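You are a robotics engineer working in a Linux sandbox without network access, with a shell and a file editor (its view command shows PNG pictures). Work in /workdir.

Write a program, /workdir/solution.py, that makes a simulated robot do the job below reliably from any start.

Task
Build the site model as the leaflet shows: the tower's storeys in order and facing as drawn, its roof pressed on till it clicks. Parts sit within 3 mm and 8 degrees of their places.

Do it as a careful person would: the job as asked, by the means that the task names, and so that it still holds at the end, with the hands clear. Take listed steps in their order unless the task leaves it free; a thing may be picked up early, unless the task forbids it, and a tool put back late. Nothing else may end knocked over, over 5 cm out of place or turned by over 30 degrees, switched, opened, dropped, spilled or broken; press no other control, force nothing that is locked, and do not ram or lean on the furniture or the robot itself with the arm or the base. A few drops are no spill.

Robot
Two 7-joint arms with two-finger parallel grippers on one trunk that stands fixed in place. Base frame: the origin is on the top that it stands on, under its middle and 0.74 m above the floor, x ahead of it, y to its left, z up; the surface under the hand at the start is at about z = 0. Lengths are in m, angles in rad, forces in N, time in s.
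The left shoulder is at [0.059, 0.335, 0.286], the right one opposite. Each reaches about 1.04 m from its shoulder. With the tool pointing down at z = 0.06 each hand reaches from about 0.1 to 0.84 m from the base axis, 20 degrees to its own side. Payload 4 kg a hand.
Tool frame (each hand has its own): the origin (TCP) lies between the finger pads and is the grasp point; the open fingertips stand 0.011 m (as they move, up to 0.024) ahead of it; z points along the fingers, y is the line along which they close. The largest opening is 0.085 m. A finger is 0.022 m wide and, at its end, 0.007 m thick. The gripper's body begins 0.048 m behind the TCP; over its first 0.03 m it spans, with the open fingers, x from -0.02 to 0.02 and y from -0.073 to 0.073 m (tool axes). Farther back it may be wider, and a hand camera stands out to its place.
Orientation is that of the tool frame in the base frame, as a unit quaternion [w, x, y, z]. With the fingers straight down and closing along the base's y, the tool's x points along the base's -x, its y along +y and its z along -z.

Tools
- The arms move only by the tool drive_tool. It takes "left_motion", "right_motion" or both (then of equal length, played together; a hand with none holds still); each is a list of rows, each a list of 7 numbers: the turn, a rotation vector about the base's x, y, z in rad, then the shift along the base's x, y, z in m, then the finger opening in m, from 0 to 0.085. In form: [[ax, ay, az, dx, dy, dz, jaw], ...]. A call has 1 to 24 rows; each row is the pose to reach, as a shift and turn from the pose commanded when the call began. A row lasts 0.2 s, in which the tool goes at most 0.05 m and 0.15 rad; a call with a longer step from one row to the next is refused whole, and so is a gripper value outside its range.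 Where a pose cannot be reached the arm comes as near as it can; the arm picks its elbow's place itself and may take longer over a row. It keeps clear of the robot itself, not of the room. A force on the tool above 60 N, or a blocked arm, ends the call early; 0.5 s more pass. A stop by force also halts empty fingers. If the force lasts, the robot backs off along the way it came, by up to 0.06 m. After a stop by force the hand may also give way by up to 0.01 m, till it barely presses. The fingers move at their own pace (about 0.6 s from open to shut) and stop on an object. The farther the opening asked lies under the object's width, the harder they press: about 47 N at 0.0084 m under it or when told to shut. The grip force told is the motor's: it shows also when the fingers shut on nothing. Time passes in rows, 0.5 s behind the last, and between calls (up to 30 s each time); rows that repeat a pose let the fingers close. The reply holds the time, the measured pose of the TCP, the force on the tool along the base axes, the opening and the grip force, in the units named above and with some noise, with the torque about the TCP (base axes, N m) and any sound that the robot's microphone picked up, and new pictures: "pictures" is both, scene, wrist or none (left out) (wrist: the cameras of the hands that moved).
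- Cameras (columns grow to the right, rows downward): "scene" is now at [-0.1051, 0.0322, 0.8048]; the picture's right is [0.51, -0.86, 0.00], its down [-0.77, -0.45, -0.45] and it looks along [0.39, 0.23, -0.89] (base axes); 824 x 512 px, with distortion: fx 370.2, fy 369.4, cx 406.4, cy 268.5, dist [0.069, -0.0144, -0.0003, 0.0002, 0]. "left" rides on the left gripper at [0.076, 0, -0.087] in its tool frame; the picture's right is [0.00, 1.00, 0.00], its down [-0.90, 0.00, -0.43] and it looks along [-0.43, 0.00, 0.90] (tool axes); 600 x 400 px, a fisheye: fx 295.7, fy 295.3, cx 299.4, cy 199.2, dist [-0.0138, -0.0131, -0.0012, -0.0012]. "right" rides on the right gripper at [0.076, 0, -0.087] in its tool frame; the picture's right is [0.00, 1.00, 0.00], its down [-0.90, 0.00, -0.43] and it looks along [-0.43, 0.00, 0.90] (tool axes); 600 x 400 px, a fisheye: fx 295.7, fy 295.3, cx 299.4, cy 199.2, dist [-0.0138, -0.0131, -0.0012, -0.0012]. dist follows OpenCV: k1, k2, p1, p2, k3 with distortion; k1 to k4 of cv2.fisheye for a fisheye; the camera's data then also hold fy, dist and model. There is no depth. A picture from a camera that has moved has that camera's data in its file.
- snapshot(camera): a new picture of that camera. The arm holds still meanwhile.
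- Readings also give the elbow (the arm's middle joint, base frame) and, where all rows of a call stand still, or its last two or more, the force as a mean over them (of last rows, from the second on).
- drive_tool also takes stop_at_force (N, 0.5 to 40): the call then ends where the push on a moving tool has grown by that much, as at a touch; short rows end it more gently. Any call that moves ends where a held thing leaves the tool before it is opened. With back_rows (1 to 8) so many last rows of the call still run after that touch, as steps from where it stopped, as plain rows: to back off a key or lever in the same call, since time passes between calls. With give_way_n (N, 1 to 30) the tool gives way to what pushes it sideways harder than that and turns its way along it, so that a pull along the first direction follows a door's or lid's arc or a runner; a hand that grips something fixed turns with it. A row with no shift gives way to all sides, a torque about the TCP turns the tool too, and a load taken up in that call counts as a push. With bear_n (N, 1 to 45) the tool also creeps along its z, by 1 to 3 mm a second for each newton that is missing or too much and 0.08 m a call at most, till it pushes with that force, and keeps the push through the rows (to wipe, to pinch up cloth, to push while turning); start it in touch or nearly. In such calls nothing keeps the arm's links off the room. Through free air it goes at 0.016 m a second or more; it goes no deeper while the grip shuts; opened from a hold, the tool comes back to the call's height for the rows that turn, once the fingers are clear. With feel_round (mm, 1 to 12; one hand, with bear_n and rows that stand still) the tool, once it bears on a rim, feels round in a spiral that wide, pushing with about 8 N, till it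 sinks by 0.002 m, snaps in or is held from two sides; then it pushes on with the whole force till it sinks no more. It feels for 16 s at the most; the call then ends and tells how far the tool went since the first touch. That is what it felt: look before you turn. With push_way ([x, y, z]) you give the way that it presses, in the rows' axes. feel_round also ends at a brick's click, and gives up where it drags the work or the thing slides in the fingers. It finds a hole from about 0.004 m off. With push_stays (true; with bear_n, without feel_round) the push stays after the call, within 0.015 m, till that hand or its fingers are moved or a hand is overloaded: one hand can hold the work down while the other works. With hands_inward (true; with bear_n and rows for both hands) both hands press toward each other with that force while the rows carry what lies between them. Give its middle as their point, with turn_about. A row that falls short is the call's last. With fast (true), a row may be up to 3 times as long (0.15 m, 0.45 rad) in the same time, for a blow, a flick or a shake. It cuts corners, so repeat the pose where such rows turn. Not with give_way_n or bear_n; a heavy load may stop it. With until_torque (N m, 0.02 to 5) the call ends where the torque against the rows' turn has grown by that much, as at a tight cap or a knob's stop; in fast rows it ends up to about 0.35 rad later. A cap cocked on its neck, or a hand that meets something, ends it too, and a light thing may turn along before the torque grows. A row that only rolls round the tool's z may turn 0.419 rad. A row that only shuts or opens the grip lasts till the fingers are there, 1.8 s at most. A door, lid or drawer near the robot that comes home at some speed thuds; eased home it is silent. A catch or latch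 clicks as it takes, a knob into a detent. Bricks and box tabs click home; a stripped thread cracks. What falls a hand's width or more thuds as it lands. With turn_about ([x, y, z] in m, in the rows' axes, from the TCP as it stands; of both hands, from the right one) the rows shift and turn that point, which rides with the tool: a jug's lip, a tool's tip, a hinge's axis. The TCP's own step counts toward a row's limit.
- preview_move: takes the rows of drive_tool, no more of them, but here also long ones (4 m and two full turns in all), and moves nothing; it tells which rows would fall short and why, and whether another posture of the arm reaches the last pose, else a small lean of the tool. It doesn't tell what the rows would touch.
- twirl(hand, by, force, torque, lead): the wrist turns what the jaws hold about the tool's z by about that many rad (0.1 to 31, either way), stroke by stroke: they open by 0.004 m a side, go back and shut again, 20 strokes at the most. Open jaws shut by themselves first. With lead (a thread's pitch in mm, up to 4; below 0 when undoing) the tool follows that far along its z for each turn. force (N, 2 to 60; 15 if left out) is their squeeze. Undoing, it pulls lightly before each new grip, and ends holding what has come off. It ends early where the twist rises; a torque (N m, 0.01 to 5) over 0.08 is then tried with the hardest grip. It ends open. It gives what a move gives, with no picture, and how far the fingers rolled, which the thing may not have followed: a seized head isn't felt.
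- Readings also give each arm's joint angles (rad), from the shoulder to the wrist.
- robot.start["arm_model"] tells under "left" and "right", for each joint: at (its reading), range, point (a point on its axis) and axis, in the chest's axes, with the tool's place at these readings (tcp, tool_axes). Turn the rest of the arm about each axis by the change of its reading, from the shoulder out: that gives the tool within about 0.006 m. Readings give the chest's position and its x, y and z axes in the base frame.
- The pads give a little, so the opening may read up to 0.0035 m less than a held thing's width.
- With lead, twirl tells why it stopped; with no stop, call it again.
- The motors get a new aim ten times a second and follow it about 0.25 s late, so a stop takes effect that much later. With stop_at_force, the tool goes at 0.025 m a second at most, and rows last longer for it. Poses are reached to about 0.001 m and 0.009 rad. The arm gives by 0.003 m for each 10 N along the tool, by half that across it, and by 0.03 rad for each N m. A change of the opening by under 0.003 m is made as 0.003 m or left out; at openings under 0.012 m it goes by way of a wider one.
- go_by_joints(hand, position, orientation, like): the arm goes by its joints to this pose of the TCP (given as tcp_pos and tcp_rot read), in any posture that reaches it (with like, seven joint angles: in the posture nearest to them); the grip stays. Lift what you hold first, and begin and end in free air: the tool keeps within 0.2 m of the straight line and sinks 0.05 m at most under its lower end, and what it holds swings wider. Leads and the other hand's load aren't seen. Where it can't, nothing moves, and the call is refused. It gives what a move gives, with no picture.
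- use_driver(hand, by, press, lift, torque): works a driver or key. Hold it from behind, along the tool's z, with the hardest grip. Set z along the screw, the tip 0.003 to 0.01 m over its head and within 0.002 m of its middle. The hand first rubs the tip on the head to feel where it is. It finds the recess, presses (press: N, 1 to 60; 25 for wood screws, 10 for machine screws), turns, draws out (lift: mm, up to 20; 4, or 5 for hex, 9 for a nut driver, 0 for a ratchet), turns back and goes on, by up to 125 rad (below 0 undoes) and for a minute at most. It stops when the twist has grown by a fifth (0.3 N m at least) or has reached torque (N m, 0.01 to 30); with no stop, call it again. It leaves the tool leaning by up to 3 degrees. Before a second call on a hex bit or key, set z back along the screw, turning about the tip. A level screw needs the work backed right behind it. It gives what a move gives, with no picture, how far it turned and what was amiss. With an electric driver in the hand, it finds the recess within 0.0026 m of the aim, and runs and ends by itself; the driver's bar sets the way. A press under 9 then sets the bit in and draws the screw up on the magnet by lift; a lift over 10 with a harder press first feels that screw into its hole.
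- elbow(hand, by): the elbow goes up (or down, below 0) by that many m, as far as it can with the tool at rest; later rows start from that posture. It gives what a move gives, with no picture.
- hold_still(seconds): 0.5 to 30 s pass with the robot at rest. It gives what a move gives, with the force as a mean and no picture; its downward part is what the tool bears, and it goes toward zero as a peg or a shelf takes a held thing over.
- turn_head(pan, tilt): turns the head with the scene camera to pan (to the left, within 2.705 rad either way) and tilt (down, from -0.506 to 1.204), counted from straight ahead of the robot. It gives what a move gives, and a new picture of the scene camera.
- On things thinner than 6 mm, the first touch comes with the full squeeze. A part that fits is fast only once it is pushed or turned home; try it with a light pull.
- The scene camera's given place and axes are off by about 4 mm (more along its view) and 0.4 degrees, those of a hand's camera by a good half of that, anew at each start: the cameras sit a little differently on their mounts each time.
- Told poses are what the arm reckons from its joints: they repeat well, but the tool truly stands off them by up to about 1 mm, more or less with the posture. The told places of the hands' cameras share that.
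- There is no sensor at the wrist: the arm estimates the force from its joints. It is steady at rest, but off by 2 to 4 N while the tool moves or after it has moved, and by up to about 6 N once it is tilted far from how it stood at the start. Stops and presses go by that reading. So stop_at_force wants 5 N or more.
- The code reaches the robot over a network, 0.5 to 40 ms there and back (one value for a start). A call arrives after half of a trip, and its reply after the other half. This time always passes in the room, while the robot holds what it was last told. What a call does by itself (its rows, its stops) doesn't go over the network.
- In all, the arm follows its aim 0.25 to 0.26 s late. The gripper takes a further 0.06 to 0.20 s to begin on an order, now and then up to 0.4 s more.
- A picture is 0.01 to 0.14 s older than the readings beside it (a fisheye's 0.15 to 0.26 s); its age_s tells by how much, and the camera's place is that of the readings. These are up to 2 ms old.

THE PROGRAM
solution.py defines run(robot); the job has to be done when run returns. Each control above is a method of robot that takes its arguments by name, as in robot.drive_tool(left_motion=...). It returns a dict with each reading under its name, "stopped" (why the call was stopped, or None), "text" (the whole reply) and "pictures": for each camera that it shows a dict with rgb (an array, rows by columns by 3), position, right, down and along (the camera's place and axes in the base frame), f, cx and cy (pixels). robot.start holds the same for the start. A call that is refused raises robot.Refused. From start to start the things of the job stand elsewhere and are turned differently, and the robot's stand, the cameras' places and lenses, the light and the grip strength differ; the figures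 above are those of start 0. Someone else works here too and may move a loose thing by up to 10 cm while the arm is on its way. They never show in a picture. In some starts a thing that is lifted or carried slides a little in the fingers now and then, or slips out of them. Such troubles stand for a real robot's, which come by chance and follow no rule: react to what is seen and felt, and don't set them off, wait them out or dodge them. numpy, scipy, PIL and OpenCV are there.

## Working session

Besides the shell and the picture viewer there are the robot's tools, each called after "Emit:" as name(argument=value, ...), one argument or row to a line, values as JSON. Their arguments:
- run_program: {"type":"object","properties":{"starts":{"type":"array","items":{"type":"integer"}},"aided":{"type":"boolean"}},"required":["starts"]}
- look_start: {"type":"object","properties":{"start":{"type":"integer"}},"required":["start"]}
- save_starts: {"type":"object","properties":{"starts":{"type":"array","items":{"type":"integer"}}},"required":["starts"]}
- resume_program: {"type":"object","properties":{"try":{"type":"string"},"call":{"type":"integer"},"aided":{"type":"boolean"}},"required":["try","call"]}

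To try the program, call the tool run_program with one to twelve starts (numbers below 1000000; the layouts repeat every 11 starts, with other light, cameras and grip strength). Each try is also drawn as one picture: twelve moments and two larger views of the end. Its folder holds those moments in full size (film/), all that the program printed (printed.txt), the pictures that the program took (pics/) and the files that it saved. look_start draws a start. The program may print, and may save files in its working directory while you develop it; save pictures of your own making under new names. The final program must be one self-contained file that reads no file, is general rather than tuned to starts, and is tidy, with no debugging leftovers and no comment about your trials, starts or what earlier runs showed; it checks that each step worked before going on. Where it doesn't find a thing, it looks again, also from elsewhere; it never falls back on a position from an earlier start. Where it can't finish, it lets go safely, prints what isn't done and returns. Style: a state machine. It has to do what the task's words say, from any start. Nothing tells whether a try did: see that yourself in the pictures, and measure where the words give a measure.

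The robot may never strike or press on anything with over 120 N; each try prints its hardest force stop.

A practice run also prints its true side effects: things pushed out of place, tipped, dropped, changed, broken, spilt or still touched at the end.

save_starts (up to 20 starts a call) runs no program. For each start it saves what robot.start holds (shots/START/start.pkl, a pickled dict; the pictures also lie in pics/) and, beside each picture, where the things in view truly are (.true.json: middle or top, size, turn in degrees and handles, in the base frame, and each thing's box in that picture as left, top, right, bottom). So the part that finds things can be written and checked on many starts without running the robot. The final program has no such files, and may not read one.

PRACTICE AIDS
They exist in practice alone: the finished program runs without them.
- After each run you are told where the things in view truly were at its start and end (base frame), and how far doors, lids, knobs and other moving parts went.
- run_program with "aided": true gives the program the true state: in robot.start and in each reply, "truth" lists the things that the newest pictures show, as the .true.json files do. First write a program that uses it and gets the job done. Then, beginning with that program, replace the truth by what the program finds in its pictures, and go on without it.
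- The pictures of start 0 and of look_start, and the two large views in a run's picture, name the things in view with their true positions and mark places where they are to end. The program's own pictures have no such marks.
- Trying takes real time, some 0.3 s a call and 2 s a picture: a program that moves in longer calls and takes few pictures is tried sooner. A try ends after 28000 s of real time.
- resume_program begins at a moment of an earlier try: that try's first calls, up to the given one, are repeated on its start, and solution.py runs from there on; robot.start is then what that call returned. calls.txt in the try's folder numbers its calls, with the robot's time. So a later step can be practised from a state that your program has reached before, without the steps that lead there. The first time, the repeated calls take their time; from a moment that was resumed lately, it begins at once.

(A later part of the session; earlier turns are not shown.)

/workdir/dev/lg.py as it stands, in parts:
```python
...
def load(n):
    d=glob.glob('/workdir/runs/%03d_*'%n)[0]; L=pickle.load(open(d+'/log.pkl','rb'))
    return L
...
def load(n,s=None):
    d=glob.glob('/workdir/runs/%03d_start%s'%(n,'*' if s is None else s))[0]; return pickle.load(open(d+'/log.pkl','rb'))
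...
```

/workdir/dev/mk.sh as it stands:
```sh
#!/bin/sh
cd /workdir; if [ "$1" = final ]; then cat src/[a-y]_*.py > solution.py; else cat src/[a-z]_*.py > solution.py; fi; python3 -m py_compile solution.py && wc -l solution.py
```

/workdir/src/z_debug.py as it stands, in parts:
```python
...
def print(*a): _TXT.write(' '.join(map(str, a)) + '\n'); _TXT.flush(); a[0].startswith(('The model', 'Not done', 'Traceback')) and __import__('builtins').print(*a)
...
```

```bash
cd /workdir && python3 - <<'E'
import pickle,glob,numpy as np
for s in sorted(int(p.split('/')[1]) for p in glob.glob('shots/*/start.pkl')):
    d=pickle.load(open(f'shots/{s}/start.pkl','rb'))
    print(s,s%11,np.round(d['left_joint angles'],1),np.round(d['right_joint angles'],1))
E
cat dev/brief.sh
```

```text
0 0 [-0.2  0.2  0.4  1.6 -0.1  1.4 -2.6] [ 0.8  0.5 -0.1  1.5  0.   1.2  2.2]
1 1 [-0.1  0.2  0.4  1.6 -0.1  1.4 -2.6] [ 0.9  0.4  0.   1.3 -0.   1.4  2.3]
2 2 [ 0.9  0.6  0.3  0.8 -0.2  1.7  2.4] [-0.4  0.4  0.4  1.4 -0.2  1.4 -2.3]
3 3 [ 0.6  0.8 -0.2  0.8  0.1  1.6  2.4] [-0.2  0.2  0.5  1.6 -0.1  1.4 -2.5]
4 4 [ 0.6  0.5 -0.2  1.   0.1  1.6  2.4] [-0.6  0.5  0.2  1.4 -0.1  1.3 -2.4]
5 5 [-0.1  0.5  0.7  1.3 -0.3  1.4 -2.4] [ 0.9  0.4  0.   1.2 -0.   1.5  2.3]
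6 6 [ 0.3  0.2  0.9  1.7 -0.2  1.2 -2.5] [ 0.8  0.4 -0.   1.4  0.   1.3  2.3]
7 7 [-0.2  0.4  0.6  1.4 -0.2  1.4 -2.4] [ 0.8  0.4 -0.   1.4  0.   1.3  2.3]
8 8 [ 0.8  0.6  0.1  0.9 -0.1  1.7  2.4] [-0.2  0.4  0.5  1.4 -0.2  1.4 -2.4]
9 9 [ 0.9  0.7  0.2  0.9 -0.1  1.6  2.4] [-0.5  0.4  0.3  1.5 -0.1  1.3 -2.4]
10 10 [ 0.6  0.6 -0.2  0.9  0.1  1.7  2.4] [-0.   0.1  0.6  1.6 -0.1  1.4 -2.6]
11 0 [-0.   0.   0.3  1.7 -0.   1.4 -2.8] [ 0.9  0.4  0.1  1.2 -0.   1.5  2.3]
12 1 [-0.9  0.1  0.5  1.7 -0.   1.4 -1.8] [ 0.9  0.4  0.   1.4 -0.   1.3  2.3]
13 2 [ 0.9  0.7  0.2  1.1 -0.1  1.4  2.4] [-0.3  0.3  0.4  1.6 -0.1  1.3 -2.4]
14 3 [ 0.6  0.6 -0.2  0.9  0.1  1.7  2.3] [ 0.1  0.5  0.7  1.5 -0.3  1.3 -2.5]
15 4 [ 0.9  0.7  0.2  1.  -0.1  1.5  2.4] [-0.6  0.4  0.2  1.4 -0.1  1.3 -2.4]
16 5 [ 0.4  0.2  1.   1.6 -0.2  1.4 -2.5] [ 0.9  0.5  0.   1.1 -0.   1.5  2.2]
17 6 [-0.2  0.3  0.5  1.5 -0.1  1.4 -2.5] [ 0.9  0.5 -0.   1.1  0.   1.5  2.2]
18 7 [-0.2  0.4  0.5  1.6 -0.2  1.2 -2.4] [0.9 0.4 0.  1.4 0.  1.3 2.3]
19 8 [ 0.9  0.6  0.3  0.8 -0.2  1.7  2.5] [-0.2  0.5  0.5  1.3 -0.2  1.4 -2.4]
20 9 [ 0.7  0.5  0.   1.  -0.   1.6  2.4] [-0.3  0.4  0.5  1.4 -0.2  1.4 -2.4]
21 10 [ 0.8  0.5  0.1  1.  -0.   1.6  2.5] [-0.4  0.5  0.4  1.3 -0.2  1.4 -2.3]
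22 0 [ 0.1  0.4  0.7  1.7 -0.2  1.2 -2.5] [ 0.9  0.4  0.1  1.3 -0.   1.4  2.3]
23 1 [-0.4  0.4  0.3  1.4 -0.1  1.3 -2.4] [ 0.8  0.7  0.1  1.  -0.   1.5  2.4]
24 2 [ 0.9  0.7  0.2  0.9 -0.1  1.6  2.4] [-0.3  0.4  0.5  1.4 -0.2  1.3 -2.4]
25 3 [ 0.8  0.6  0.3  0.9 -0.1  1.7  2.5] [ 0.   0.1  0.5  1.6 -0.1  1.4 -2.6]
26 4 [ 0.8  0.5  0.2  1.  -0.1  1.6  2.5] [ 0.8  0.3  1.6  1.7 -0.3  1.5 -2.4]
27 5 [ 0.   0.5  0.8  1.4 -0.3  1.4 -2.4] [ 0.9  0.5  0.1  1.3 -0.   1.3  2.3]
28 6 [-0.1  0.4  0.6  1.6 -0.2  1.2 -2.4] [ 0.8  0.4 -0.   1.4  0.   1.4  2.3]
29 7 [-0.3  0.4  0.4  1.4 -0.2  1.3 -2.4] [0.9 0.5 0.  1.3 0.  1.4 2.3]
30 8 [ 0.7  0.7 -0.2  1.   0.1  1.4  2.3] [ 0.3  0.2  0.9  1.6 -0.2  1.4 -2.6]
31 9 [ 0.9  0.6  0.2  0.9 -0.1  1.6  2.4] [-0.5  0.4  0.4  1.3 -0.2  1.5 -2.3]
42 9 [ 0.9  0.5  0.1  1.1 -0.   1.6  2.3] [-0.5  0.4  0.3  1.4 -0.1  1.3 -2.4]
53 9 [ 0.8  0.6  0.   0.9 -0.   1.7  2.4] [-0.   0.5  0.7  1.4 -0.3  1.4 -2.4]
64 9 [ 0.8  0.6  0.2  0.9 -0.1  1.7  2.5] [-0.6  0.4  0.2  1.4 -0.1  1.4 -2.4]
75 9 [ 0.7  0.5  0.   1.  -0.   1.6  2.4] [-0.2  0.4  0.6  1.3 -0.2  1.5 -2.4]
86 9 [ 0.7  0.7 -0.2  1.   0.1  1.4  2.3] [-1.   0.1  0.3  1.7 -0.   1.4 -1.9]
97 9 [ 0.9  0.6  0.3  1.  -0.2  1.5  2.5] [-0.   0.3  0.7  1.5 -0.2  1.4 -2.4]
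108 9 [ 0.8  0.6  0.1  0.9 -0.1  1.7  2.4] [-0.8  0.5  0.7  1.4 -0.3  1.4 -1.6]
119 9 [ 0.8  0.5  0.2  1.  -0.1  1.7  2.5] [-0.3  0.3  0.5  1.4 -0.1  1.5 -2.3]
#!/bin/sh
# brief.sh rundir: only the notable lines
grep -E "SLID.*SLID|False off|confirm False|~|^[a-zA-Z]|STAGE|examine|recover|search|put_aside|Traceback|Error" $(ls $1/debug.txt $1/printed.txt 2>/dev/null | head -1) | grep -vE "heard: snap|since the first touch|aligning" | uniq | cut -c1-${2:-190}
```

```bash
cd /workdir && sed -i 's/^_SLIPS = .*/_SLIPS = 0.0/' src/z_debug.py && sh dev/mk.sh && python3 dev/lint.py; grep -n "^_SLIPS\|^_BLIND" solution.py
```

```text
2320 solution.py
never read: ['_']
no docstring: ['bridge_shape', 'plate_shape', 'storey', 'passable']
2292:_SLIPS = 0.0
2293:_BLIND = True
```

Emit:
run_program(
  starts=[167,26],
  aided=true,
)

```text
start 167: the program ran to its end; ended at 536 s after 313 calls; force stops 0; side effects: none; picture: runs/032_start167/film.png
truly, at the start (base frame, m): orange storey block middle [0.329, -0.168, 0.019], turned -90.0 degrees; white storey block middle [0.23, -0.145, 0.019], turned -47.0 degrees; teal storey block middle [0.01, -0.168, 0.011], turned 127.0 degrees; white storey block middle [0.406, -0.159, 0.017], turned 71.0 degrees; blue storey block middle [0.374, -0.035, 0.019], turned -90.0 degrees; market hall middle [0.376, -0.316, 0.027], turned 3.0 degrees; planetarium dome middle [0.356, -0.636, 0.029], turned -162.0 degrees; foot bridge middle [0.387, -0.392, 0.017], turned 28.0 degrees; model tree middle [0.062, -0.494, 0.024], turned 102.0 degrees; model tree middle [0.17, -0.589, 0.032], turned 141.0 degrees; model tree middle [-0.02, -0.429, 0.024], turned 134.0 degrees; tower roof middle [0.183, -0.002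, 0.021], turned -94.0 degrees; control board leaflet middle [0.572, -0.125, 0.133], turned -90.0 degrees; site model leaflet middle [0.559, -0.599, 0.133], turned -86.0 degrees; model kit board middle [0.273, -0.35, 0.009], turned -90.0 degrees; site plate middle [0.236, -0.35, 0.077], turned -90.0 degrees
truly, at the end (base frame, m): orange storey block middle [0.258, -0.293, 0.04], turned -90.0 degrees; white storey block middle [0.258, -0.305, 0.106], turned -90.0 degrees; white storey block middle [0.258, -0.305, 0.062], turned -90.0 degrees; blue storey block middle [0.258, -0.283, 0.128], turned 90.0 degrees; market hall middle [0.282, -0.417, 0.048], turned 90.0 degrees; planetarium dome middle [0.193, -0.435, 0.05], turned 120.0 degrees; foot bridge middle [0.191, -0.355, 0.048], turned -90.0 degrees; model tree middle [0.18, -0.251, 0.053], turned -138.0 degrees; model tree middle [0.18, -0.293, 0.053], turned -3.0 degrees; model tree middle [0.23, -0.39, 0.053], turned -121.0 degrees; tower roof middle [0.258, -0.294, 0.157], turned -90.0 degrees; drop off tray middle [0.458, 0.27, 0.03], turned -90.0 degrees
The model is built.

start 26: the program ran to its end; ended at 475 s after 284 calls; force stops 0; side effects: none; picture: runs/032_start26/film.png
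truly, at the start (base frame, m): orange storey block middle [0.422, -0.05, 0.019], turned -33.0 degrees; white storey block middle [0.04, -0.117, 0.011], turned -36.0 degrees; teal storey block middle [0.251, -0.006, 0.019], turned 107.0 degrees; white storey block middle [0.44, -0.128, 0.019], turned 2.0 degrees; blue storey block middle [0.463, 0.041, 0.017], turned 126.0 degrees; market hall middle [0.46, -0.269, 0.025], turned 139.0 degrees; planetarium dome middle [0.369, -0.495, 0.029], turned -19.0 degrees; foot bridge middle [0.452, -0.406, 0.016], turned 1.0 degrees; model tree middle [0.118, -0.444, 0.024], turned -146.0 degrees; model tree middle [0.153, -0.24, 0.024], turned -130.0 degrees; model tree middle [0.251, -0.471, 0.032], turned 13.0 degrees; tower roof middle [0.412, 0.14, 0.022], turned 178.0 degrees; control board leaflet middle [0.622, 0.025, 0.133], turned -90.0 degrees; site model leaflet middle [0.622, -0.425, 0.133], turned -90.0 degrees; site plate middle [0.286, -0.2, 0.077], turned -90.0 degrees; model kit board middle [0.323, -0.2, 0.009], turned -90.0 degrees
truly, at the end (base frame, m): orange storey block middle [0.308, -0.144, 0.04], turned -90.0 degrees; white storey block middle [0.308, -0.154, 0.106], turned -90.0 degrees; teal storey block middle [0.308, -0.132, 0.084], turned 90.0 degrees; white storey block middle [0.308, -0.154, 0.062], turned -90.0 degrees; blue storey block middle [0.308, -0.132, 0.128], turned 90.0 degrees; market hall middle [0.332, -0.266, 0.048], turned -90.0 degrees; planetarium dome middle [0.243, -0.285, 0.05], turned -30.0 degrees; foot bridge middle [0.241, -0.204, 0.048], turned -90.0 degrees; model tree middle [0.23, -0.142, 0.053], turned 8.0 degrees; model tree middle [0.231, -0.1, 0.053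], turned -130.0 degrees; model tree middle [0.282, -0.24, 0.053], turned 2.0 degrees; tower roof middle [0.308, -0.143, 0.157], turned -90.0 degrees
The model is built.
```

```bash
cd /workdir && for s in 167 26; do echo == $s; sh dev/brief.sh runs/032_start$s; grep -c elbow runs/032_start$s/debug.txt; done; head -30 runs/032_start26/debug.txt | cut -c1-200
```

```text
== 167
[110.5] choose (cpu 0.7) >>> pink right cost 12.8 w18 tilt 0 STAGE [ 0.28 -0.06  0.01] at [ 388. -393.   17.] up 1.00
    #80 in place pink: False off [ 0.15 -0.69  0.12  0.21 -0.03 -0.33] m0.50 s32
The model is built.
21
== 26
unwind right [ 0.84  0.35  1.6   1.67 -0.35  1.49 -2.36]
unwound [ 0.3  -0.03  0.29  1.43  0.01  1.74 -0.01]
The model is built.
18
    elbow [0.8 0.2 0.6] -> [0.8 0.2 0.6] tool [ 0.2 -0.2  0.1  0.1 -0.1 -0.2] F [0.5, -0.3, 1.4] 
unwind right [ 0.84  0.35  1.6   1.67 -0.35  1.49 -2.36]
unwound [ 0.3  -0.03  0.29  1.43  0.01  1.74 -0.01]
[  0.0] find_bench (cpu 0.6) 
    elbow [-0.2  0.2  0.8] -> [-0.2  0.2  0.8] tool [0.1 0.1 0.1 0.  0.  0. ] F [0.0, 1.4, 0.1] 
[ 16.9] survey (cpu 15.6) mount [ 0.08 -0.99 -4.1  -0.02  0.08 -0.21]
    yellow [ 461. -269.   25.] yaw 139 tilt 11 m0.92 c0.93
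    purple [ 370. -495.   29.] yaw 10 tilt 0 m0.78 c0.82
    pink [ 452. -405.   18.] yaw 0 tilt 15 m0.62 c0.89
    green [ 251. -471.   33.] yaw 0 tilt 0 m0.92 c0.91
    green [ 153. -240.   24.] yaw 9 tilt 0 m0.94 c0.40
    green [ 118. -444.   25.] yaw 10 tilt 0 m0.90 c0.38
    orange [422. -50.  20.] yaw 146 tilt 0 m0.73 c0.97
    teal [251.  -7.  20.] yaw 107 tilt 0 m0.66 c0.75
    blue [464.  40.  17.] yaw 125 tilt 10 m0.65 c0.68
    red [413. 139.  23.] yaw 178 tilt 23 m0.93 c0.77
    white [ 440. -127.   20.] yaw 2 tilt 2 m0.84 c0.88
    white [  41. -117.   12.] yaw -36 tilt 0 m0.77 c0.90
[ 43.4] choose (cpu 0.5) >>> yellow right cost 2.7 w58 tilt 7 direct at [ 461. -269.   25.] up 0.98
    elbow [-0.3  0.2  0.9] -> [-0.8  0.2  0.3] tool [ 0.1  0.2 -0.4  0.   0.   0. ] F [-2.1, -1.6, 0.7] 
    elbow [-0.   0.4  0.5] -> [-0.   0.4  0.5] tool [-0.4 -0.1  0.3 -0.  -0.1 -0. ] F [-3.0, -0.7, 0.7] 
[ 43.4] reach (cpu 0.7) m0.90 c0.92 q [ 0.5  0.7  0.7  1.9 -0.6  1.  -1.8]
    #11 confirm True [-0.06 -0.08 -0.04 -0.14  0.78  0.31] m0.97 c0.91
[ 67.7] grip (cpu 0.1) opening 58.0 force 44
    elbow [0.5 0.7 0.7] -> [0.3 0.6 0.4] tool [-0.3  0.5  0.1 -0.   0.1  0. ] F [-1.7, 1.2, 0.9] 
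[ 75.1] carry_over (cpu 0.1)  q [ 0.1  0.4 -0.1  2.2  0.   0.6 -0.2]
    feel 6: True [ 0.22 -0.29 -0.77  0.08 -0.01 -0.1 ] F [-0.9, 0.7, 1.6]
    #14 in place yellow: True off [-0.15  0.09  0.15 -0.08  1.69 -0.12] m0.90 s117
[ 90.4] choose (cpu 0.6) >>> purple right cost 3.2 w50 tilt 22 direct at [ 370. -495.   29.] up 1.00
[ 90.4] reach (cpu 0.3) m0.74 c0.78 q [-0.3  0.6  0.   1.8  0.2  1.   0.4]
```

View /workdir/runs/032_start26/film.png

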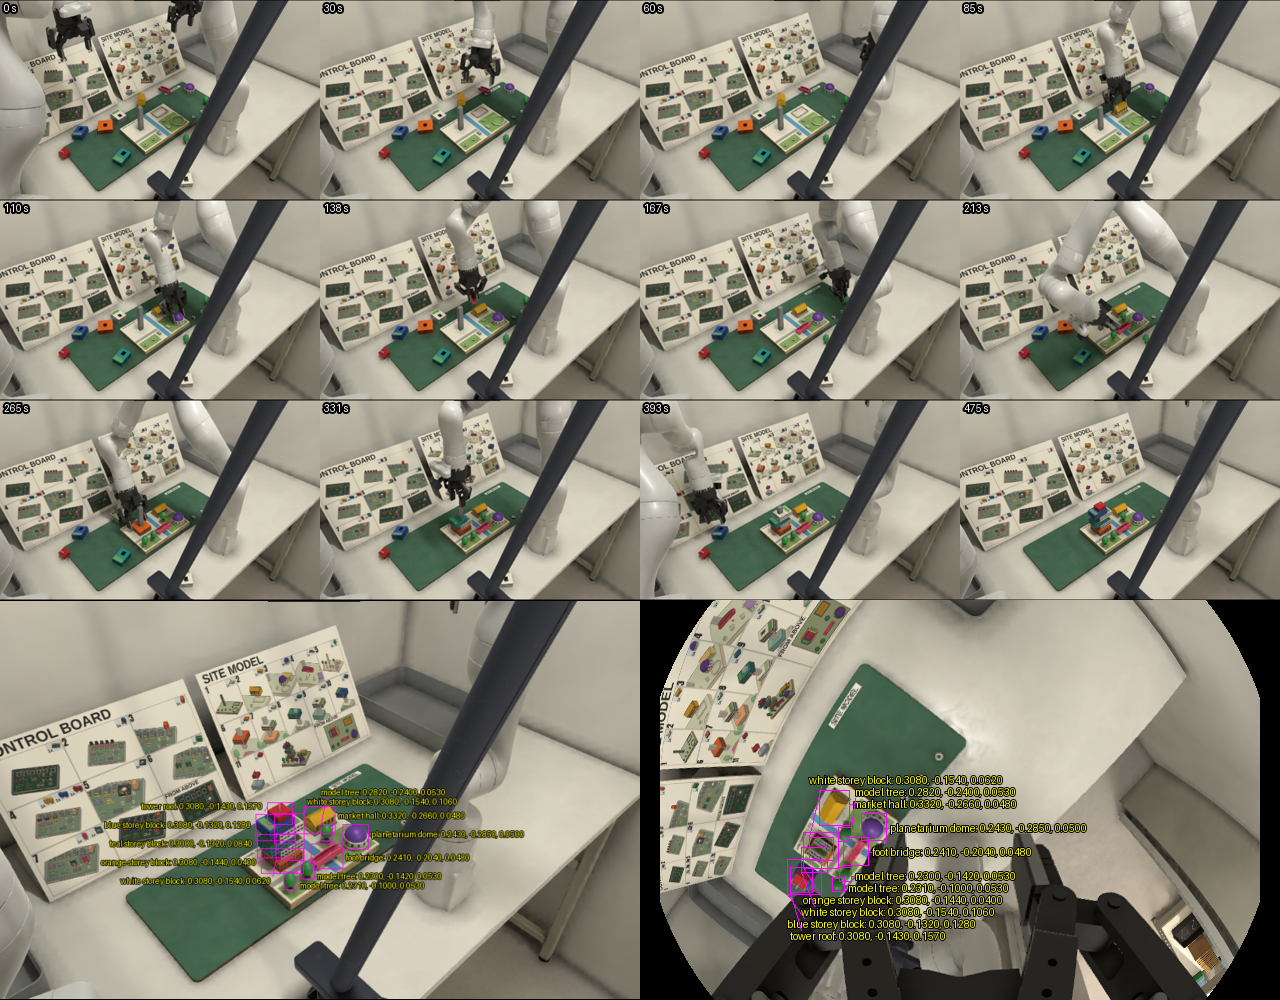

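```bash
cd /workdir && sed -i 's/^_BLIND = .*/_BLIND = False/' src/z_debug.py && sh dev/mk.sh && grep -n "^_SLIPS\|^_BLIND" solution.py
```

```text
2320 solution.py
2292:_SLIPS = 0.0
2293:_BLIND = False
```

Emit:
run_program(
  starts=[176,177,178,179,180,181,182,183,184,185,186],
  aided=true,
)

```text
start 176: the program ran to its end; ended at 591 s after 349 calls; force stops 0; side effects: none; picture: runs/033_start176/film.png
truly, at the start (base frame, m): orange storey block middle [0.454, 0.495, 0.018], turned -25.0 degrees; white storey block middle [0.038, 0.484, 0.011], turned 36.0 degrees; teal storey block middle [0.14, 0.466, 0.011], turned -33.0 degrees; white storey block middle [0.292, 0.484, 0.019], turned 8.0 degrees; blue storey block middle [0.358, 0.645, 0.017], turned -61.0 degrees; market hall middle [0.419, 0.177, 0.027], turned 14.0 degrees; planetarium dome middle [0.181, -0.014, 0.026], turned -174.0 degrees; foot bridge middle [0.414, 0.329, 0.017], turned -85.0 degrees; model tree middle [0.218, 0.095, 0.032], turned -82.0 degrees; model tree middle [0.111, 0.169, 0.024], turned 159.0 degrees; model tree middle [0.158, 0.088, 0.024], turned 121.0 degrees; tower roof middle [0.229, 0.621, 0.025], turned 172.0 degrees; site model leaflet middle [0.602, 0.044, 0.133], turned -88.0 degrees; control board leaflet middle [0.622, 0.525, 0.133], turned -90.0 degrees; site plate middle [0.286, 0.3, 0.077], turned -90.0 degrees; model kit board middle [0.323, 0.3, 0.009], turned -90.0 degrees
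truly, at the end (base frame, m): orange storey block middle [0.308, 0.357, 0.04], turned 90.0 degrees; white storey block middle [0.308, 0.346, 0.106], turned -90.0 degrees; teal storey block middle [0.308, 0.368, 0.084], turned 90.0 degrees; white storey block middle [0.308, 0.346, 0.062], turned -90.0 degrees; blue storey block middle [0.308, 0.368, 0.128], turned 90.0 degrees; market hall middle [0.332, 0.234, 0.048], turned -90.0 degrees; planetarium dome middle [0.243, 0.215, 0.05], turned 150.0 degrees; foot bridge middle [0.241, 0.296, 0.048], turned -90.0 degrees; model tree middle [0.23, 0.359, 0.053], turned 0.0 degrees; model tree middle [0.281, 0.26, 0.053], turned 177.0 degrees; model tree middle [0.23, 0.401, 0.053], turned -45.0 degrees; tower roof middle [0.308, 0.357, 0.157], turned 90.0 degrees
The model is built.

start 177: the program ran to its end; ended at 497 s after 301 calls; force stops 0; side effects: none; picture: runs/033_start177/film.png
truly, at the start (base frame, m): orange storey block middle [0.446, 0.342, 0.019], turned 109.0 degrees; white storey block middle [0.191, 0.508, 0.018], turned -79.0 degrees; teal storey block middle [0.07, 0.437, 0.011], turned -29.0 degrees; white storey block middle [0.369, 0.511, 0.019], turned 45.0 degrees; blue storey block middle [0.273, 0.623, 0.019], turned 136.0 degrees; market hall middle [0.471, 0.235, 0.023], turned -12.0 degrees; planetarium dome middle [0.42, -0.044, 0.026], turned -154.0 degrees; foot bridge middle [0.457, 0.11, 0.015], turned -37.0 degrees; model tree middle [0.236, 0.034, 0.032], turned -139.0 degrees; model tree middle [0.115, 0.259, 0.024], turned 105.0 degrees; model tree middle [0.153, 0.178, 0.024], turned 4.0 degrees; tower roof middle [0.436, 0.639, 0.023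], turned 133.0 degrees; control board leaflet middle [0.622, 0.525, 0.133], turned -90.0 degrees; site model leaflet middle [0.622, 0.075, 0.133], turned -90.0 degrees; model kit board middle [0.323, 0.3, 0.009], turned -90.0 degrees; site plate middle [0.286, 0.3, 0.077], turned -90.0 degrees
truly, at the end (base frame, m): orange storey block middle [0.308, 0.358, 0.04], turned 90.0 degrees; white storey block middle [0.308, 0.346, 0.062], turned -90.0 degrees; teal storey block middle [0.308, 0.369, 0.084], turned 90.0 degrees; white storey block middle [0.308, 0.347, 0.106], turned -90.0 degrees; blue storey block middle [0.308, 0.369, 0.128], turned 90.0 degrees; market hall middle [0.332, 0.234, 0.048], turned 90.0 degrees; planetarium dome middle [0.242, 0.216, 0.05], turned 90.0 degrees; foot bridge middle [0.241, 0.296, 0.048], turned -90.0 degrees; model tree middle [0.281, 0.259, 0.053], turned -150.0 degrees; model tree middle [0.231, 0.358, 0.053], turned 60.0 degrees; model tree middle [0.23, 0.401, 0.053], turned -96.0 degrees; tower roof middle [0.308, 0.357, 0.157], turned -90.0 degrees
The model is built.

start 178: the program did not end by itself; ended at 38 s after 24 calls; force stops 0; side effects: none; picture: runs/033_start178/film.png
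truly, at the start (base frame, m): orange storey block middle [0.329, -0.168, 0.019], turned -90.0 degrees; white storey block middle [0.23, -0.145, 0.019], turned -47.0 degrees; teal storey block middle [0.01, -0.168, 0.011], turned 127.0 degrees; white storey block middle [0.406, -0.159, 0.017], turned 71.0 degrees; blue storey block middle [0.374, -0.035, 0.019], turned -90.0 degrees; market hall middle [0.376, -0.316, 0.027], turned 3.0 degrees; planetarium dome middle [0.356, -0.636, 0.029], turned -162.0 degrees; foot bridge middle [0.387, -0.392, 0.017], turned 28.0 degrees; model tree middle [0.062, -0.494, 0.024], turned 102.0 degrees; model tree middle [0.17, -0.589, 0.032], turned 141.0 degrees; model tree middle [-0.02, -0.429, 0.024], turned 134.0 degrees; tower roof middle [0.183, -0.002, 0.021], turned -94.0 degrees; site model leaflet middle [0.559, -0.599, 0.133], turned -86.0 degrees; control board leaflet middle [0.572, -0.125, 0.133], turned -90.0 degrees; model kit board middle [0.273, -0.35, 0.009], turned -90.0 degrees; site plate middle [0.236, -0.35, 0.077], turned -90.0 degrees
truly, at the end (base frame, m): orange storey block middle [0.329, -0.168, 0.019], turned -90.0 degrees; white storey block middle [0.23, -0.145, 0.019], turned -47.0 degrees; teal storey block middle [0.01, -0.168, 0.011], turned 127.0 degrees; white storey block middle [0.406, -0.159, 0.017], turned 71.0 degrees; blue storey block middle [0.374, -0.035, 0.019], turned -90.0 degrees; market hall middle [0.376, -0.316, 0.027], turned 3.0 degrees; planetarium dome middle [0.356, -0.636, 0.029], turned -162.0 degrees; foot bridge middle [0.387, -0.392, 0.017], turned 28.0 degrees; model tree middle [0.062, -0.494, 0.024], turned 102.0 degrees; model tree middle [0.17,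 -0.589, 0.032], turned 141.0 degrees; model tree middle [-0.02, -0.429, 0.024], turned 134.0 degrees; tower roof middle [0.183, -0.002, 0.021], turned -94.0 degrees; site plate middle [0.236, -0.35, 0.077], turned -90.0 degrees; model kit board middle [0.273, -0.35, 0.009], turned -90.0 degrees; drop off tray middle [0.458, 0.27, 0.03], turned -90.0 degrees

start 179: the program ran to its end; ended at 573 s after 330 calls; force stops 0; side effects: none; picture: runs/033_start179/film.png
truly, at the start (base frame, m): orange storey block middle [0.466, -0.235, 0.016], turned 94.0 degrees; white storey block middle [0.247, -0.12, 0.019], turned 61.0 degrees; teal storey block middle [0.073, -0.155, 0.011], turned 89.0 degrees; white storey block middle [0.477, -0.317, 0.011], turned 78.0 degrees; blue storey block middle [0.202, 0.038, 0.017], turned 79.0 degrees; market hall middle [0.459, -0.421, 0.025], turned -139.0 degrees; planetarium dome middle [0.182, -0.639, 0.025], turned -158.0 degrees; foot bridge middle [0.349, -0.497, 0.017], turned -74.0 degrees; model tree middle [0.074, -0.407, 0.024], turned 118.0 degrees; model tree middle [0.118, -0.218, 0.024], turned 131.0 degrees; model tree middle [0.248, -0.474, 0.032], turned 157.0 degrees; tower roof middle [0.421, -0.018, 0.025], turned -120.0 degrees; site model leaflet middle [0.624, -0.519, 0.133], turned -90.0 degrees; control board leaflet middle [0.622, -0.075, 0.133], turned -90.0 degrees; site plate middle [0.286, -0.3, 0.077], turned -90.0 degrees; model kit board middle [0.323, -0.3, 0.009], turned -90.0 degrees
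truly, at the end (base frame, m): orange storey block middle [0.308, -0.243, 0.04], turned 90.0 degrees; white storey block middle [0.308, -0.254, 0.062], turned -90.0 degrees; teal storey block middle [0.308, -0.232, 0.084], turned 90.0 degrees; white storey block middle [0.309, -0.254, 0.106], turned -90.0 degrees; blue storey block middle [0.308, -0.232, 0.128], turned 91.0 degrees; market hall middle [0.332, -0.366, 0.048], turned 90.0 degrees; planetarium dome middle [0.243, -0.384, 0.05], turned 150.0 degrees; foot bridge middle [0.241, -0.304, 0.048], turned 90.0 degrees; model tree middle [0.231, -0.2, 0.053], turned -121.0 degrees; model tree middle [0.281, -0.34, 0.053], turned 30.0 degrees; model tree middle [0.231, -0.242, 0.053], turned -153.0 degrees; tower roof middle [0.308, -0.243, 0.157], turned 90.0 degrees
The model is built.

start 180: the program ran to its end; ended at 511 s after 313 calls; force stops 0; side effects: none; picture: runs/033_start180/film.png
truly, at the start (base frame, m): orange storey block middle [0.422, -0.05, 0.019], turned -33.0 degrees; white storey block middle [0.04, -0.117, 0.011], turned -36.0 degrees; teal storey block middle [0.251, -0.006, 0.019], turned 107.0 degrees; white storey block middle [0.44, -0.128, 0.019], turned 2.0 degrees; blue storey block middle [0.463, 0.041, 0.017], turned 126.0 degrees; market hall middle [0.46, -0.269, 0.025], turned 139.0 degrees; planetarium dome middle [0.369, -0.495, 0.029], turned -19.0 degrees; foot bridge middle [0.452, -0.406, 0.016], turned 1.0 degrees; model tree middle [0.118, -0.444, 0.024], turned -146.0 degrees; model tree middle [0.153, -0.24, 0.024], turned -130.0 degrees; model tree middle [0.251, -0.471, 0.032], turned 13.0 degrees; tower roof middle [0.412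, 0.14, 0.022], turned 178.0 degrees; control board leaflet middle [0.622, 0.025, 0.133], turned -90.0 degrees; site model leaflet middle [0.622, -0.425, 0.133], turned -90.0 degrees; site plate middle [0.286, -0.2, 0.077], turned -90.0 degrees; model kit board middle [0.323, -0.2, 0.009], turned -90.0 degrees
truly, at the end (base frame, m): orange storey block middle [0.308, -0.143, 0.04], turned -90.0 degrees; white storey block middle [0.308, -0.154, 0.106], turned -90.0 degrees; teal storey block middle [0.308, -0.133, 0.084], turned 90.0 degrees; white storey block middle [0.308, -0.154, 0.062], turned -90.0 degrees; blue storey block middle [0.309, -0.132, 0.128], turned 90.0 degrees; market hall middle [0.332, -0.267, 0.048], turned -90.0 degrees; planetarium dome middle [0.242, -0.285, 0.05], turned -60.0 degrees; foot bridge middle [0.241, -0.204, 0.048], turned -90.0 degrees; model tree middle [0.23, -0.143, 0.053], turned 9.0 degrees; model tree middle [0.23, -0.101, 0.053], turned -125.0 degrees; model tree middle [0.281, -0.24, 0.053], turned 49.0 degrees; tower roof middle [0.308, -0.143, 0.157], turned 90.0 degrees
The model is built.

start 181: the program ran to its end; ended at 441 s after 269 calls; force stops 0; side effects: none; picture: runs/033_start181/film.png
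truly, at the start (base frame, m): orange storey block middle [0.457, 0.38, 0.018], turned 124.0 degrees; white storey block middle [0.125, 0.468, 0.011], turned -71.0 degrees; teal storey block middle [0.264, 0.583, 0.019], turned -154.0 degrees; white storey block middle [0.342, 0.473, 0.019], turned -136.0 degrees; blue storey block middle [0.434, 0.538, 0.019], turned 44.0 degrees; market hall middle [0.417, 0.181, 0.027], turned -100.0 degrees; planetarium dome middle [0.254, -0.046, 0.026], turned -96.0 degrees; foot bridge middle [0.431, 0.085, 0.017], turned 126.0 degrees; model tree middle [0.233, 0.035, 0.032], turned 153.0 degrees; model tree middle [0.125, 0.259, 0.024], turned 124.0 degrees; model tree middle [0.166, 0.201, 0.024], turned -96.0 degrees; tower roof middle [0.38, 0.637, 0.024], turned 115.0 degrees; control board leaflet middle [0.622, 0.525, 0.133], turned -90.0 degrees; site model leaflet middle [0.585, 0.081, 0.133], turned -90.0 degrees; model kit board middle [0.323, 0.3, 0.009], turned -90.0 degrees; site plate middle [0.286, 0.3, 0.077], turned -90.0 degrees
truly, at the end (base frame, m): orange storey block middle [0.309, 0.357, 0.04], turned 90.0 degrees; white storey block middle [0.308, 0.346, 0.106], turned -90.0 degrees; teal storey block middle [0.308, 0.368, 0.084], turned 90.0 degrees; white storey block middle [0.308, 0.346, 0.062], turned -90.0 degrees; blue storey block middle [0.308, 0.368, 0.128], turned 90.0 degrees; market hall middle [0.332, 0.234, 0.048], turned -90.0 degrees; planetarium dome middle [0.243, 0.215, 0.05], turned -30.0 degrees; foot bridge middle [0.241, 0.296, 0.048], turned 90.0 degrees; model tree middle [0.23, 0.401, 0.053], turned 38.0 degrees; model tree middle [0.282, 0.26, 0.053], turned 170.0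 degrees; model tree middle [0.229, 0.358, 0.053], turned 179.0 degrees; tower roof middle [0.308, 0.357, 0.157], turned -90.0 degrees
The model is built.

start 182: the program ran to its end; ended at 484 s after 293 calls; force stops 0; side effects: none; picture: runs/033_start182/film.png
truly, at the start (base frame, m): orange storey block middle [0.411, 0.321, 0.019], turned 178.0 degrees; white storey block middle [0.095, 0.485, 0.011], turned 22.0 degrees; teal storey block middle [0.11, 0.414, 0.011], turned 4.0 degrees; white storey block middle [0.41, 0.469, 0.019], turned -163.0 degrees; blue storey block middle [0.317, 0.642, 0.017], turned 68.0 degrees; market hall middle [0.434, 0.25, 0.027], turned 172.0 degrees; planetarium dome middle [0.457, -0.009, 0.027], turned -17.0 degrees; foot bridge middle [0.43, 0.153, 0.017], turned 56.0 degrees; model tree middle [0.163, 0.359, 0.024], turned 122.0 degrees; model tree middle [0.142, 0.254, 0.024], turned -74.0 degrees; model tree middle [0.188, 0.065, 0.024], turned 13.0 degrees; tower roof middle [0.42, 0.562, 0.025], turned -152.0 degrees; site model leaflet middle [0.622, 0.075, 0.133], turned -90.0 degrees; control board leaflet middle [0.622, 0.525, 0.133], turned -90.0 degrees; site plate middle [0.286, 0.3, 0.077], turned -90.0 degrees; model kit board middle [0.323, 0.3, 0.009], turned -90.0 degrees
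truly, at the end (base frame, m): orange storey block middle [0.308, 0.357, 0.04], turned -90.0 degrees; white storey block middle [0.308, 0.346, 0.106], turned -90.0 degrees; teal storey block middle [0.308, 0.368, 0.084], turned 90.0 degrees; white storey block middle [0.308, 0.346, 0.062], turned -90.0 degrees; blue storey block middle [0.308, 0.368, 0.128], turned 90.0 degrees; market hall middle [0.332, 0.234, 0.048], turned 90.0 degrees; planetarium dome middle [0.242, 0.216, 0.05], turned 90.0 degrees; foot bridge middle [0.241, 0.296, 0.048], turned 90.0 degrees; model tree middle [0.23, 0.359, 0.053], turned 67.0 degrees; model tree middle [0.281, 0.261, 0.053], turned -38.0 degrees; model tree middle [0.23, 0.401, 0.053], turned -106.0 degrees; tower roof middle [0.308, 0.357, 0.157], turned 90.0 degrees
The model is built.

start 183: the program ran to its end; ended at 465 s after 288 calls; force stops 0; side effects: none; picture: runs/033_start183/film.png
truly, at the start (base frame, m): orange storey block middle [0.441, 0.32, 0.019], turned 178.0 degrees; white storey block middle [0.19, 0.561, 0.018], turned -122.0 degrees; teal storey block middle [0.216, 0.454, 0.019], turned 2.0 degrees; white storey block middle [0.299, 0.481, 0.019], turned -90.0 degrees; blue storey block middle [0.436, 0.569, 0.019], turned 111.0 degrees; market hall middle [0.455, 0.15, 0.025], turned -116.0 degrees; planetarium dome middle [0.426, 0.054, 0.029], turned -146.0 degrees; foot bridge middle [0.423, 0.239, 0.017], turned -111.0 degrees; model tree middle [0.124, 0.269, 0.024], turned -84.0 degrees; model tree middle [0.122, 0.155, 0.024], turned -6.0 degrees; model tree middle [0.038, 0.204, 0.024], turned -57.0 degrees; tower roof middle [0.363, 0.625, 0.025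], turned 25.0 degrees; site model leaflet middle [0.617, 0.083, 0.133], turned -89.0 degrees; control board leaflet middle [0.622, 0.525, 0.133], turned -90.0 degrees; site plate middle [0.286, 0.3, 0.077], turned -90.0 degrees; model kit board middle [0.323, 0.3, 0.009], turned -90.0 degrees
truly, at the end (base frame, m): orange storey block middle [0.308, 0.357, 0.04], turned -90.0 degrees; white storey block middle [0.308, 0.346, 0.106], turned -90.0 degrees; teal storey block middle [0.308, 0.368, 0.084], turned 90.0 degrees; white storey block middle [0.308, 0.346, 0.062], turned -90.0 degrees; blue storey block middle [0.308, 0.368, 0.128], turned 90.0 degrees; market hall middle [0.332, 0.234, 0.048], turned 90.0 degrees; planetarium dome middle [0.243, 0.215, 0.05], turned -150.0 degrees; foot bridge middle [0.241, 0.296, 0.048], turned -90.0 degrees; model tree middle [0.23, 0.358, 0.053], turned -131.0 degrees; model tree middle [0.23, 0.401, 0.053], turned -106.0 degrees; model tree middle [0.281, 0.26, 0.053], turned -22.0 degrees; tower roof middle [0.308, 0.357, 0.157], turned -90.0 degrees
The model is built.

start 184: the program ran to its end; ended at 580 s after 338 calls; force stops 0; side effects: none; picture: runs/033_start184/film.png
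truly, at the start (base frame, m): orange storey block middle [0.43, -0.103, 0.019], turned -92.0 degrees; white storey block middle [0.044, -0.187, 0.011], turned 14.0 degrees; teal storey block middle [0.238, -0.057, 0.019], turned -88.0 degrees; white storey block middle [0.466, -0.175, 0.016], turned -13.0 degrees; blue storey block middle [0.323, -0.049, 0.019], turned 71.0 degrees; market hall middle [0.478, -0.372, 0.019], turned 88.0 degrees; planetarium dome middle [0.354, -0.622, 0.029], turned -109.0 degrees; foot bridge middle [0.414, -0.46, 0.017], turned -156.0 degrees; model tree middle [0.14, -0.312, 0.024], turned -12.0 degrees; model tree middle [0.201, -0.493, 0.032], turned 177.0 degrees; model tree middle [0.277, -0.575, 0.032], turned 73.0 degrees; tower roof middle [0.406, 0.01, 0.025], turned 107.0 degrees; control board leaflet middle [0.622, -0.075, 0.133], turned -90.0 degrees; site model leaflet middle [0.618, -0.557, 0.133], turned -89.0 degrees; model kit board middle [0.323, -0.3, 0.009], turned -90.0 degrees; site plate middle [0.286, -0.3, 0.077], turned -90.0 degrees
truly, at the end (base frame, m): orange storey block middle [0.308, -0.244, 0.04], turned 90.0 degrees; white storey block middle [0.308, -0.254, 0.106], turned -90.0 degrees; teal storey block middle [0.308, -0.232, 0.084], turned 90.0 degrees; white storey block middle [0.308, -0.255, 0.062], turned -90.0 degrees; blue storey block middle [0.308, -0.233, 0.128], turned 90.0 degrees; market hall middle [0.332, -0.367, 0.048], turned 90.0 degrees; planetarium dome middle [0.242, -0.385, 0.05], turned -150.0 degrees; foot bridge middle [0.241, -0.304, 0.048], turned 90.0 degrees; model tree middle [0.282, -0.341, 0.053], turned 117.0 degrees; model tree middle [0.23, -0.243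, 0.053], turned -120.0 degrees; model tree middle [0.23, -0.201, 0.053], turned 57.0 degrees; tower roof middle [0.308, -0.243, 0.157], turned 90.0 degrees
The model is built.

start 185: the program ran to its end; ended at 482 s after 285 calls; force stops 0; side effects: none; picture: runs/033_start185/film.png
truly, at the start (base frame, m): orange storey block middle [0.388, -0.082, 0.019], turned -73.0 degrees; white storey block middle [0.118, -0.213, 0.011], turned -83.0 degrees; teal storey block middle [0.227, -0.119, 0.019], turned -90.0 degrees; white storey block middle [0.466, -0.207, 0.016], turned -69.0 degrees; blue storey block middle [0.302, -0.039, 0.019], turned 173.0 degrees; market hall middle [0.359, -0.512, 0.027], turned 155.0 degrees; planetarium dome middle [0.285, -0.601, 0.029], turned -47.0 degrees; foot bridge middle [0.447, -0.405, 0.017], turned 98.0 degrees; model tree middle [0.117, -0.394, 0.024], turned -21.0 degrees; model tree middle [0.15, -0.323, 0.024], turned 111.0 degrees; model tree middle [0.269, -0.52, 0.032], turned 107.0 degrees; tower roof middle [0.401, 0.006, 0.025], turned 100.0 degrees; control board leaflet middle [0.622, -0.075, 0.133], turned -90.0 degrees; site model leaflet middle [0.615, -0.547, 0.133], turned -89.0 degrees; site plate middle [0.286, -0.3, 0.077], turned -90.0 degrees; model kit board middle [0.323, -0.3, 0.009], turned -90.0 degrees
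truly, at the end (base frame, m): orange storey block middle [0.308, -0.244, 0.04], turned 90.0 degrees; white storey block middle [0.308, -0.255, 0.106], turned -91.0 degrees; white storey block middle [0.308, -0.255, 0.062], turned -90.0 degrees; blue storey block middle [0.308, -0.232, 0.128], turned 90.0 degrees; market hall middle [0.332, -0.366, 0.048], turned -90.0 degrees; planetarium dome middle [0.242, -0.385, 0.05], turned -90.0 degrees; foot bridge middle [0.241, -0.304, 0.048], turned 90.0 degrees; model tree middle [0.23, -0.201, 0.053], turned 117.0 degrees; model tree middle [0.281, -0.341, 0.053], turned -121.0 degrees; model tree middle [0.23, -0.243, 0.053], turned 153.0 degrees; tower roof middle [0.308, -0.243, 0.157], turned 90.0 degrees
The model is built.

start 186: the program ran to its end; ended at 547 s after 325 calls; force stops 0; side effects: none; picture: runs/033_start186/film.png
truly, at the start (base frame, m): orange storey block middle [0.371, -0.177, 0.019], turned -149.0 degrees; white storey block middle [0.089, -0.189, 0.011], turned 123.0 degrees; teal storey block middle [0.036, -0.115, 0.011], turned -179.0 degrees; white storey block middle [0.384, -0.28, 0.019], turned -65.0 degrees; blue storey block middle [0.222, -0.036, 0.019], turned 27.0 degrees; market hall middle [0.262, -0.548, 0.027], turned 124.0 degrees; planetarium dome middle [0.235, -0.693, 0.026], turned 17.0 degrees; foot bridge middle [0.406, -0.544, 0.015], turned -9.0 degrees; model tree middle [0.107, -0.262, 0.024], turned 100.0 degrees; model tree middle [0.196, -0.552, 0.032], turned -135.0 degrees; model tree middle [0.212, -0.624, 0.032], turned 170.0 degrees; tower roof middle [0.317, -0.028, 0.025], turned -123.0 degrees; site model leaflet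 middle [0.556, -0.581, 0.133], turned -90.0 degrees; control board leaflet middle [0.572, -0.125, 0.133], turned -90.0 degrees; model kit board middle [0.273, -0.35, 0.009], turned -90.0 degrees; site plate middle [0.236, -0.35, 0.077], turned -90.0 degrees
truly, at the end (base frame, m): orange storey block middle [0.258, -0.294, 0.04], turned -90.0 degrees; white storey block middle [0.258, -0.305, 0.106], turned -90.0 degrees; white storey block middle [0.259, -0.305, 0.062], turned -90.0 degrees; blue storey block middle [0.259, -0.283, 0.128], turned 90.0 degrees; market hall middle [0.282, -0.417, 0.048], turned 90.0 degrees; planetarium dome middle [0.193, -0.435, 0.05], turned -90.0 degrees; foot bridge middle [0.191, -0.355, 0.048], turned 90.0 degrees; model tree middle [0.232, -0.39, 0.053], turned 89.0 degrees; model tree middle [0.18, -0.293, 0.053], turned -134.0 degrees; model tree middle [0.181, -0.25, 0.053], turned -140.0 degrees; tower roof middle [0.258, -0.293, 0.157], turned -90.0 degrees; drop off tray middle [0.458, 0.27, 0.03], turned -90.0 degrees
The model is built.
```

```bash
cd /workdir && ls -la runs/033_start178 runs/033_start178/pics; cat runs/033_start178/printed.txt; echo ---; cat runs/033_start178/debug.txt | cut -c1-200; echo ---; cut -c1-200 runs/033_start178/calls.txt
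```

```text
runs/033_start178:
total 1416
drwxr-xr-x  4 agent agent    4096 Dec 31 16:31 .
drwxr-xr-x 83 agent agent    4096 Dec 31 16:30 ..
-rw-r--r--  1 agent agent     460 Jan  1  1970 calls.txt
-rw-r--r--  1 agent agent     341 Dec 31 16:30 debug.txt
drwxr-xr-x  2 agent agent    4096 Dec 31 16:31 film
-rw-r--r--  1 agent agent 1300238 Jan  1  1970 film.png
drwxr-xr-x  2 agent agent    4096 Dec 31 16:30 pics
-rw-r--r--  1 agent agent       0 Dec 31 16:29 printed.txt
-rw-r--r--  1 agent agent  122658 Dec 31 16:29 solution.py

runs/033_start178/pics:
total 4092
drwxr-xr-x 2 agent agent   4096 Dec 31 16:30 .
drwxr-xr-x 4 agent agent   4096 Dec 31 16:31 ..
-rw-r--r-- 1 agent agent    276 Jan  1  1970 000_left.json
-rw-r--r-- 1 agent agent 328737 Jan  1  1970 000_left.png
-rw-r--r-- 1 agent agent    275 Jan  1  1970 000_right.json
-rw-r--r-- 1 agent agent 364360 Jan  1  1970 000_right.png
-rw-r--r-- 1 agent agent    277 Jan  1  1970 000_scene.json
-rw-r--r-- 1 agent agent 622482 Jan  1  1970 000_scene.png
-rw-r--r-- 1 agent agent    277 Jan  1  1970 008_right.json
-rw-r--r-- 1 agent agent 361151 Jan  1  1970 008_right.png
-rw-r--r-- 1 agent agent    279 Jan  1  1970 011_right.json
-rw-r--r-- 1 agent agent 346091 Jan  1  1970 011_right.png
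-rw-r--r-- 1 agent agent    279 Jan  1  1970 015_right.json
-rw-r--r-- 1 agent agent 359823 Jan  1  1970 015_right.png
-rw-r--r-- 1 agent agent    277 Jan  1  1970 019_right.json
-rw-r--r-- 1 agent agent 344483 Jan  1  1970 019_right.png
-rw-r--r-- 1 agent agent    277 Jan  1  1970 021_right.json
-rw-r--r-- 1 agent agent 345978 Jan  1  1970 021_right.png
-rw-r--r-- 1 agent agent    276 Jan  1  1970 024_right.json
-rw-r--r-- 1 agent agent 365521 Jan  1  1970 024_right.png
-rw-r--r-- 1 agent agent    280 Jan  1  1970 026_right.json
-rw-r--r-- 1 agent agent 346111 Jan  1  1970 026_right.png
-rw-r--r-- 1 agent agent    281 Jan  1  1970 030_right.json
-rw-r--r-- 1 agent agent 329685 Jan  1  1970 030_right.png
---
[  0.0] find_bench (cpu 0.3) 
    elbow [ 0.5  0.6 -0.4] -> [ 0.7  0.6 -0. ] tool [-0.1  0.   0.1  0.   0.   0. ] F [-0.8, 0.0, -0.6] 
    elbow [0.  0.4 0.7] -> [-0.1  0.4  0.5] tool [ 0.  -0.1  0.   0.   0.   0. ] F [0.1, 1.0, -0.4] 
    elbow [-0.8  0.5  0.4] -> [-0.8  0.5  0.4] tool [ 0.2  0.1  0.2 -0.1 -0.1 -0. ] F [0.9, -0.1, -0.6] 
---
1 2.0 s elbow
2 5.5 s drive_tool
3 8.4 s drive_tool
4 9.6 s elbow
5 12.3 s drive_tool
6 12.3 s snapshot
7 14.9 s drive_tool
8 17.0 s drive_tool
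9 17.1 s snapshot
10 19.9 s drive_tool
11 22.4 s drive_tool
12 22.4 s snapshot
13 25.0 s drive_tool
14 27.1 s drive_tool
15 27.1 s snapshot
16 29.3 s drive_tool
17 29.3 s snapshot
18 31.9 s drive_tool
19 31.9 s snapshot
20 34.5 s drive_tool
21 34.5 s snapshot
22 35.4 s elbow
23 37.8 s drive_tool
24 37.8 s snapshot
```

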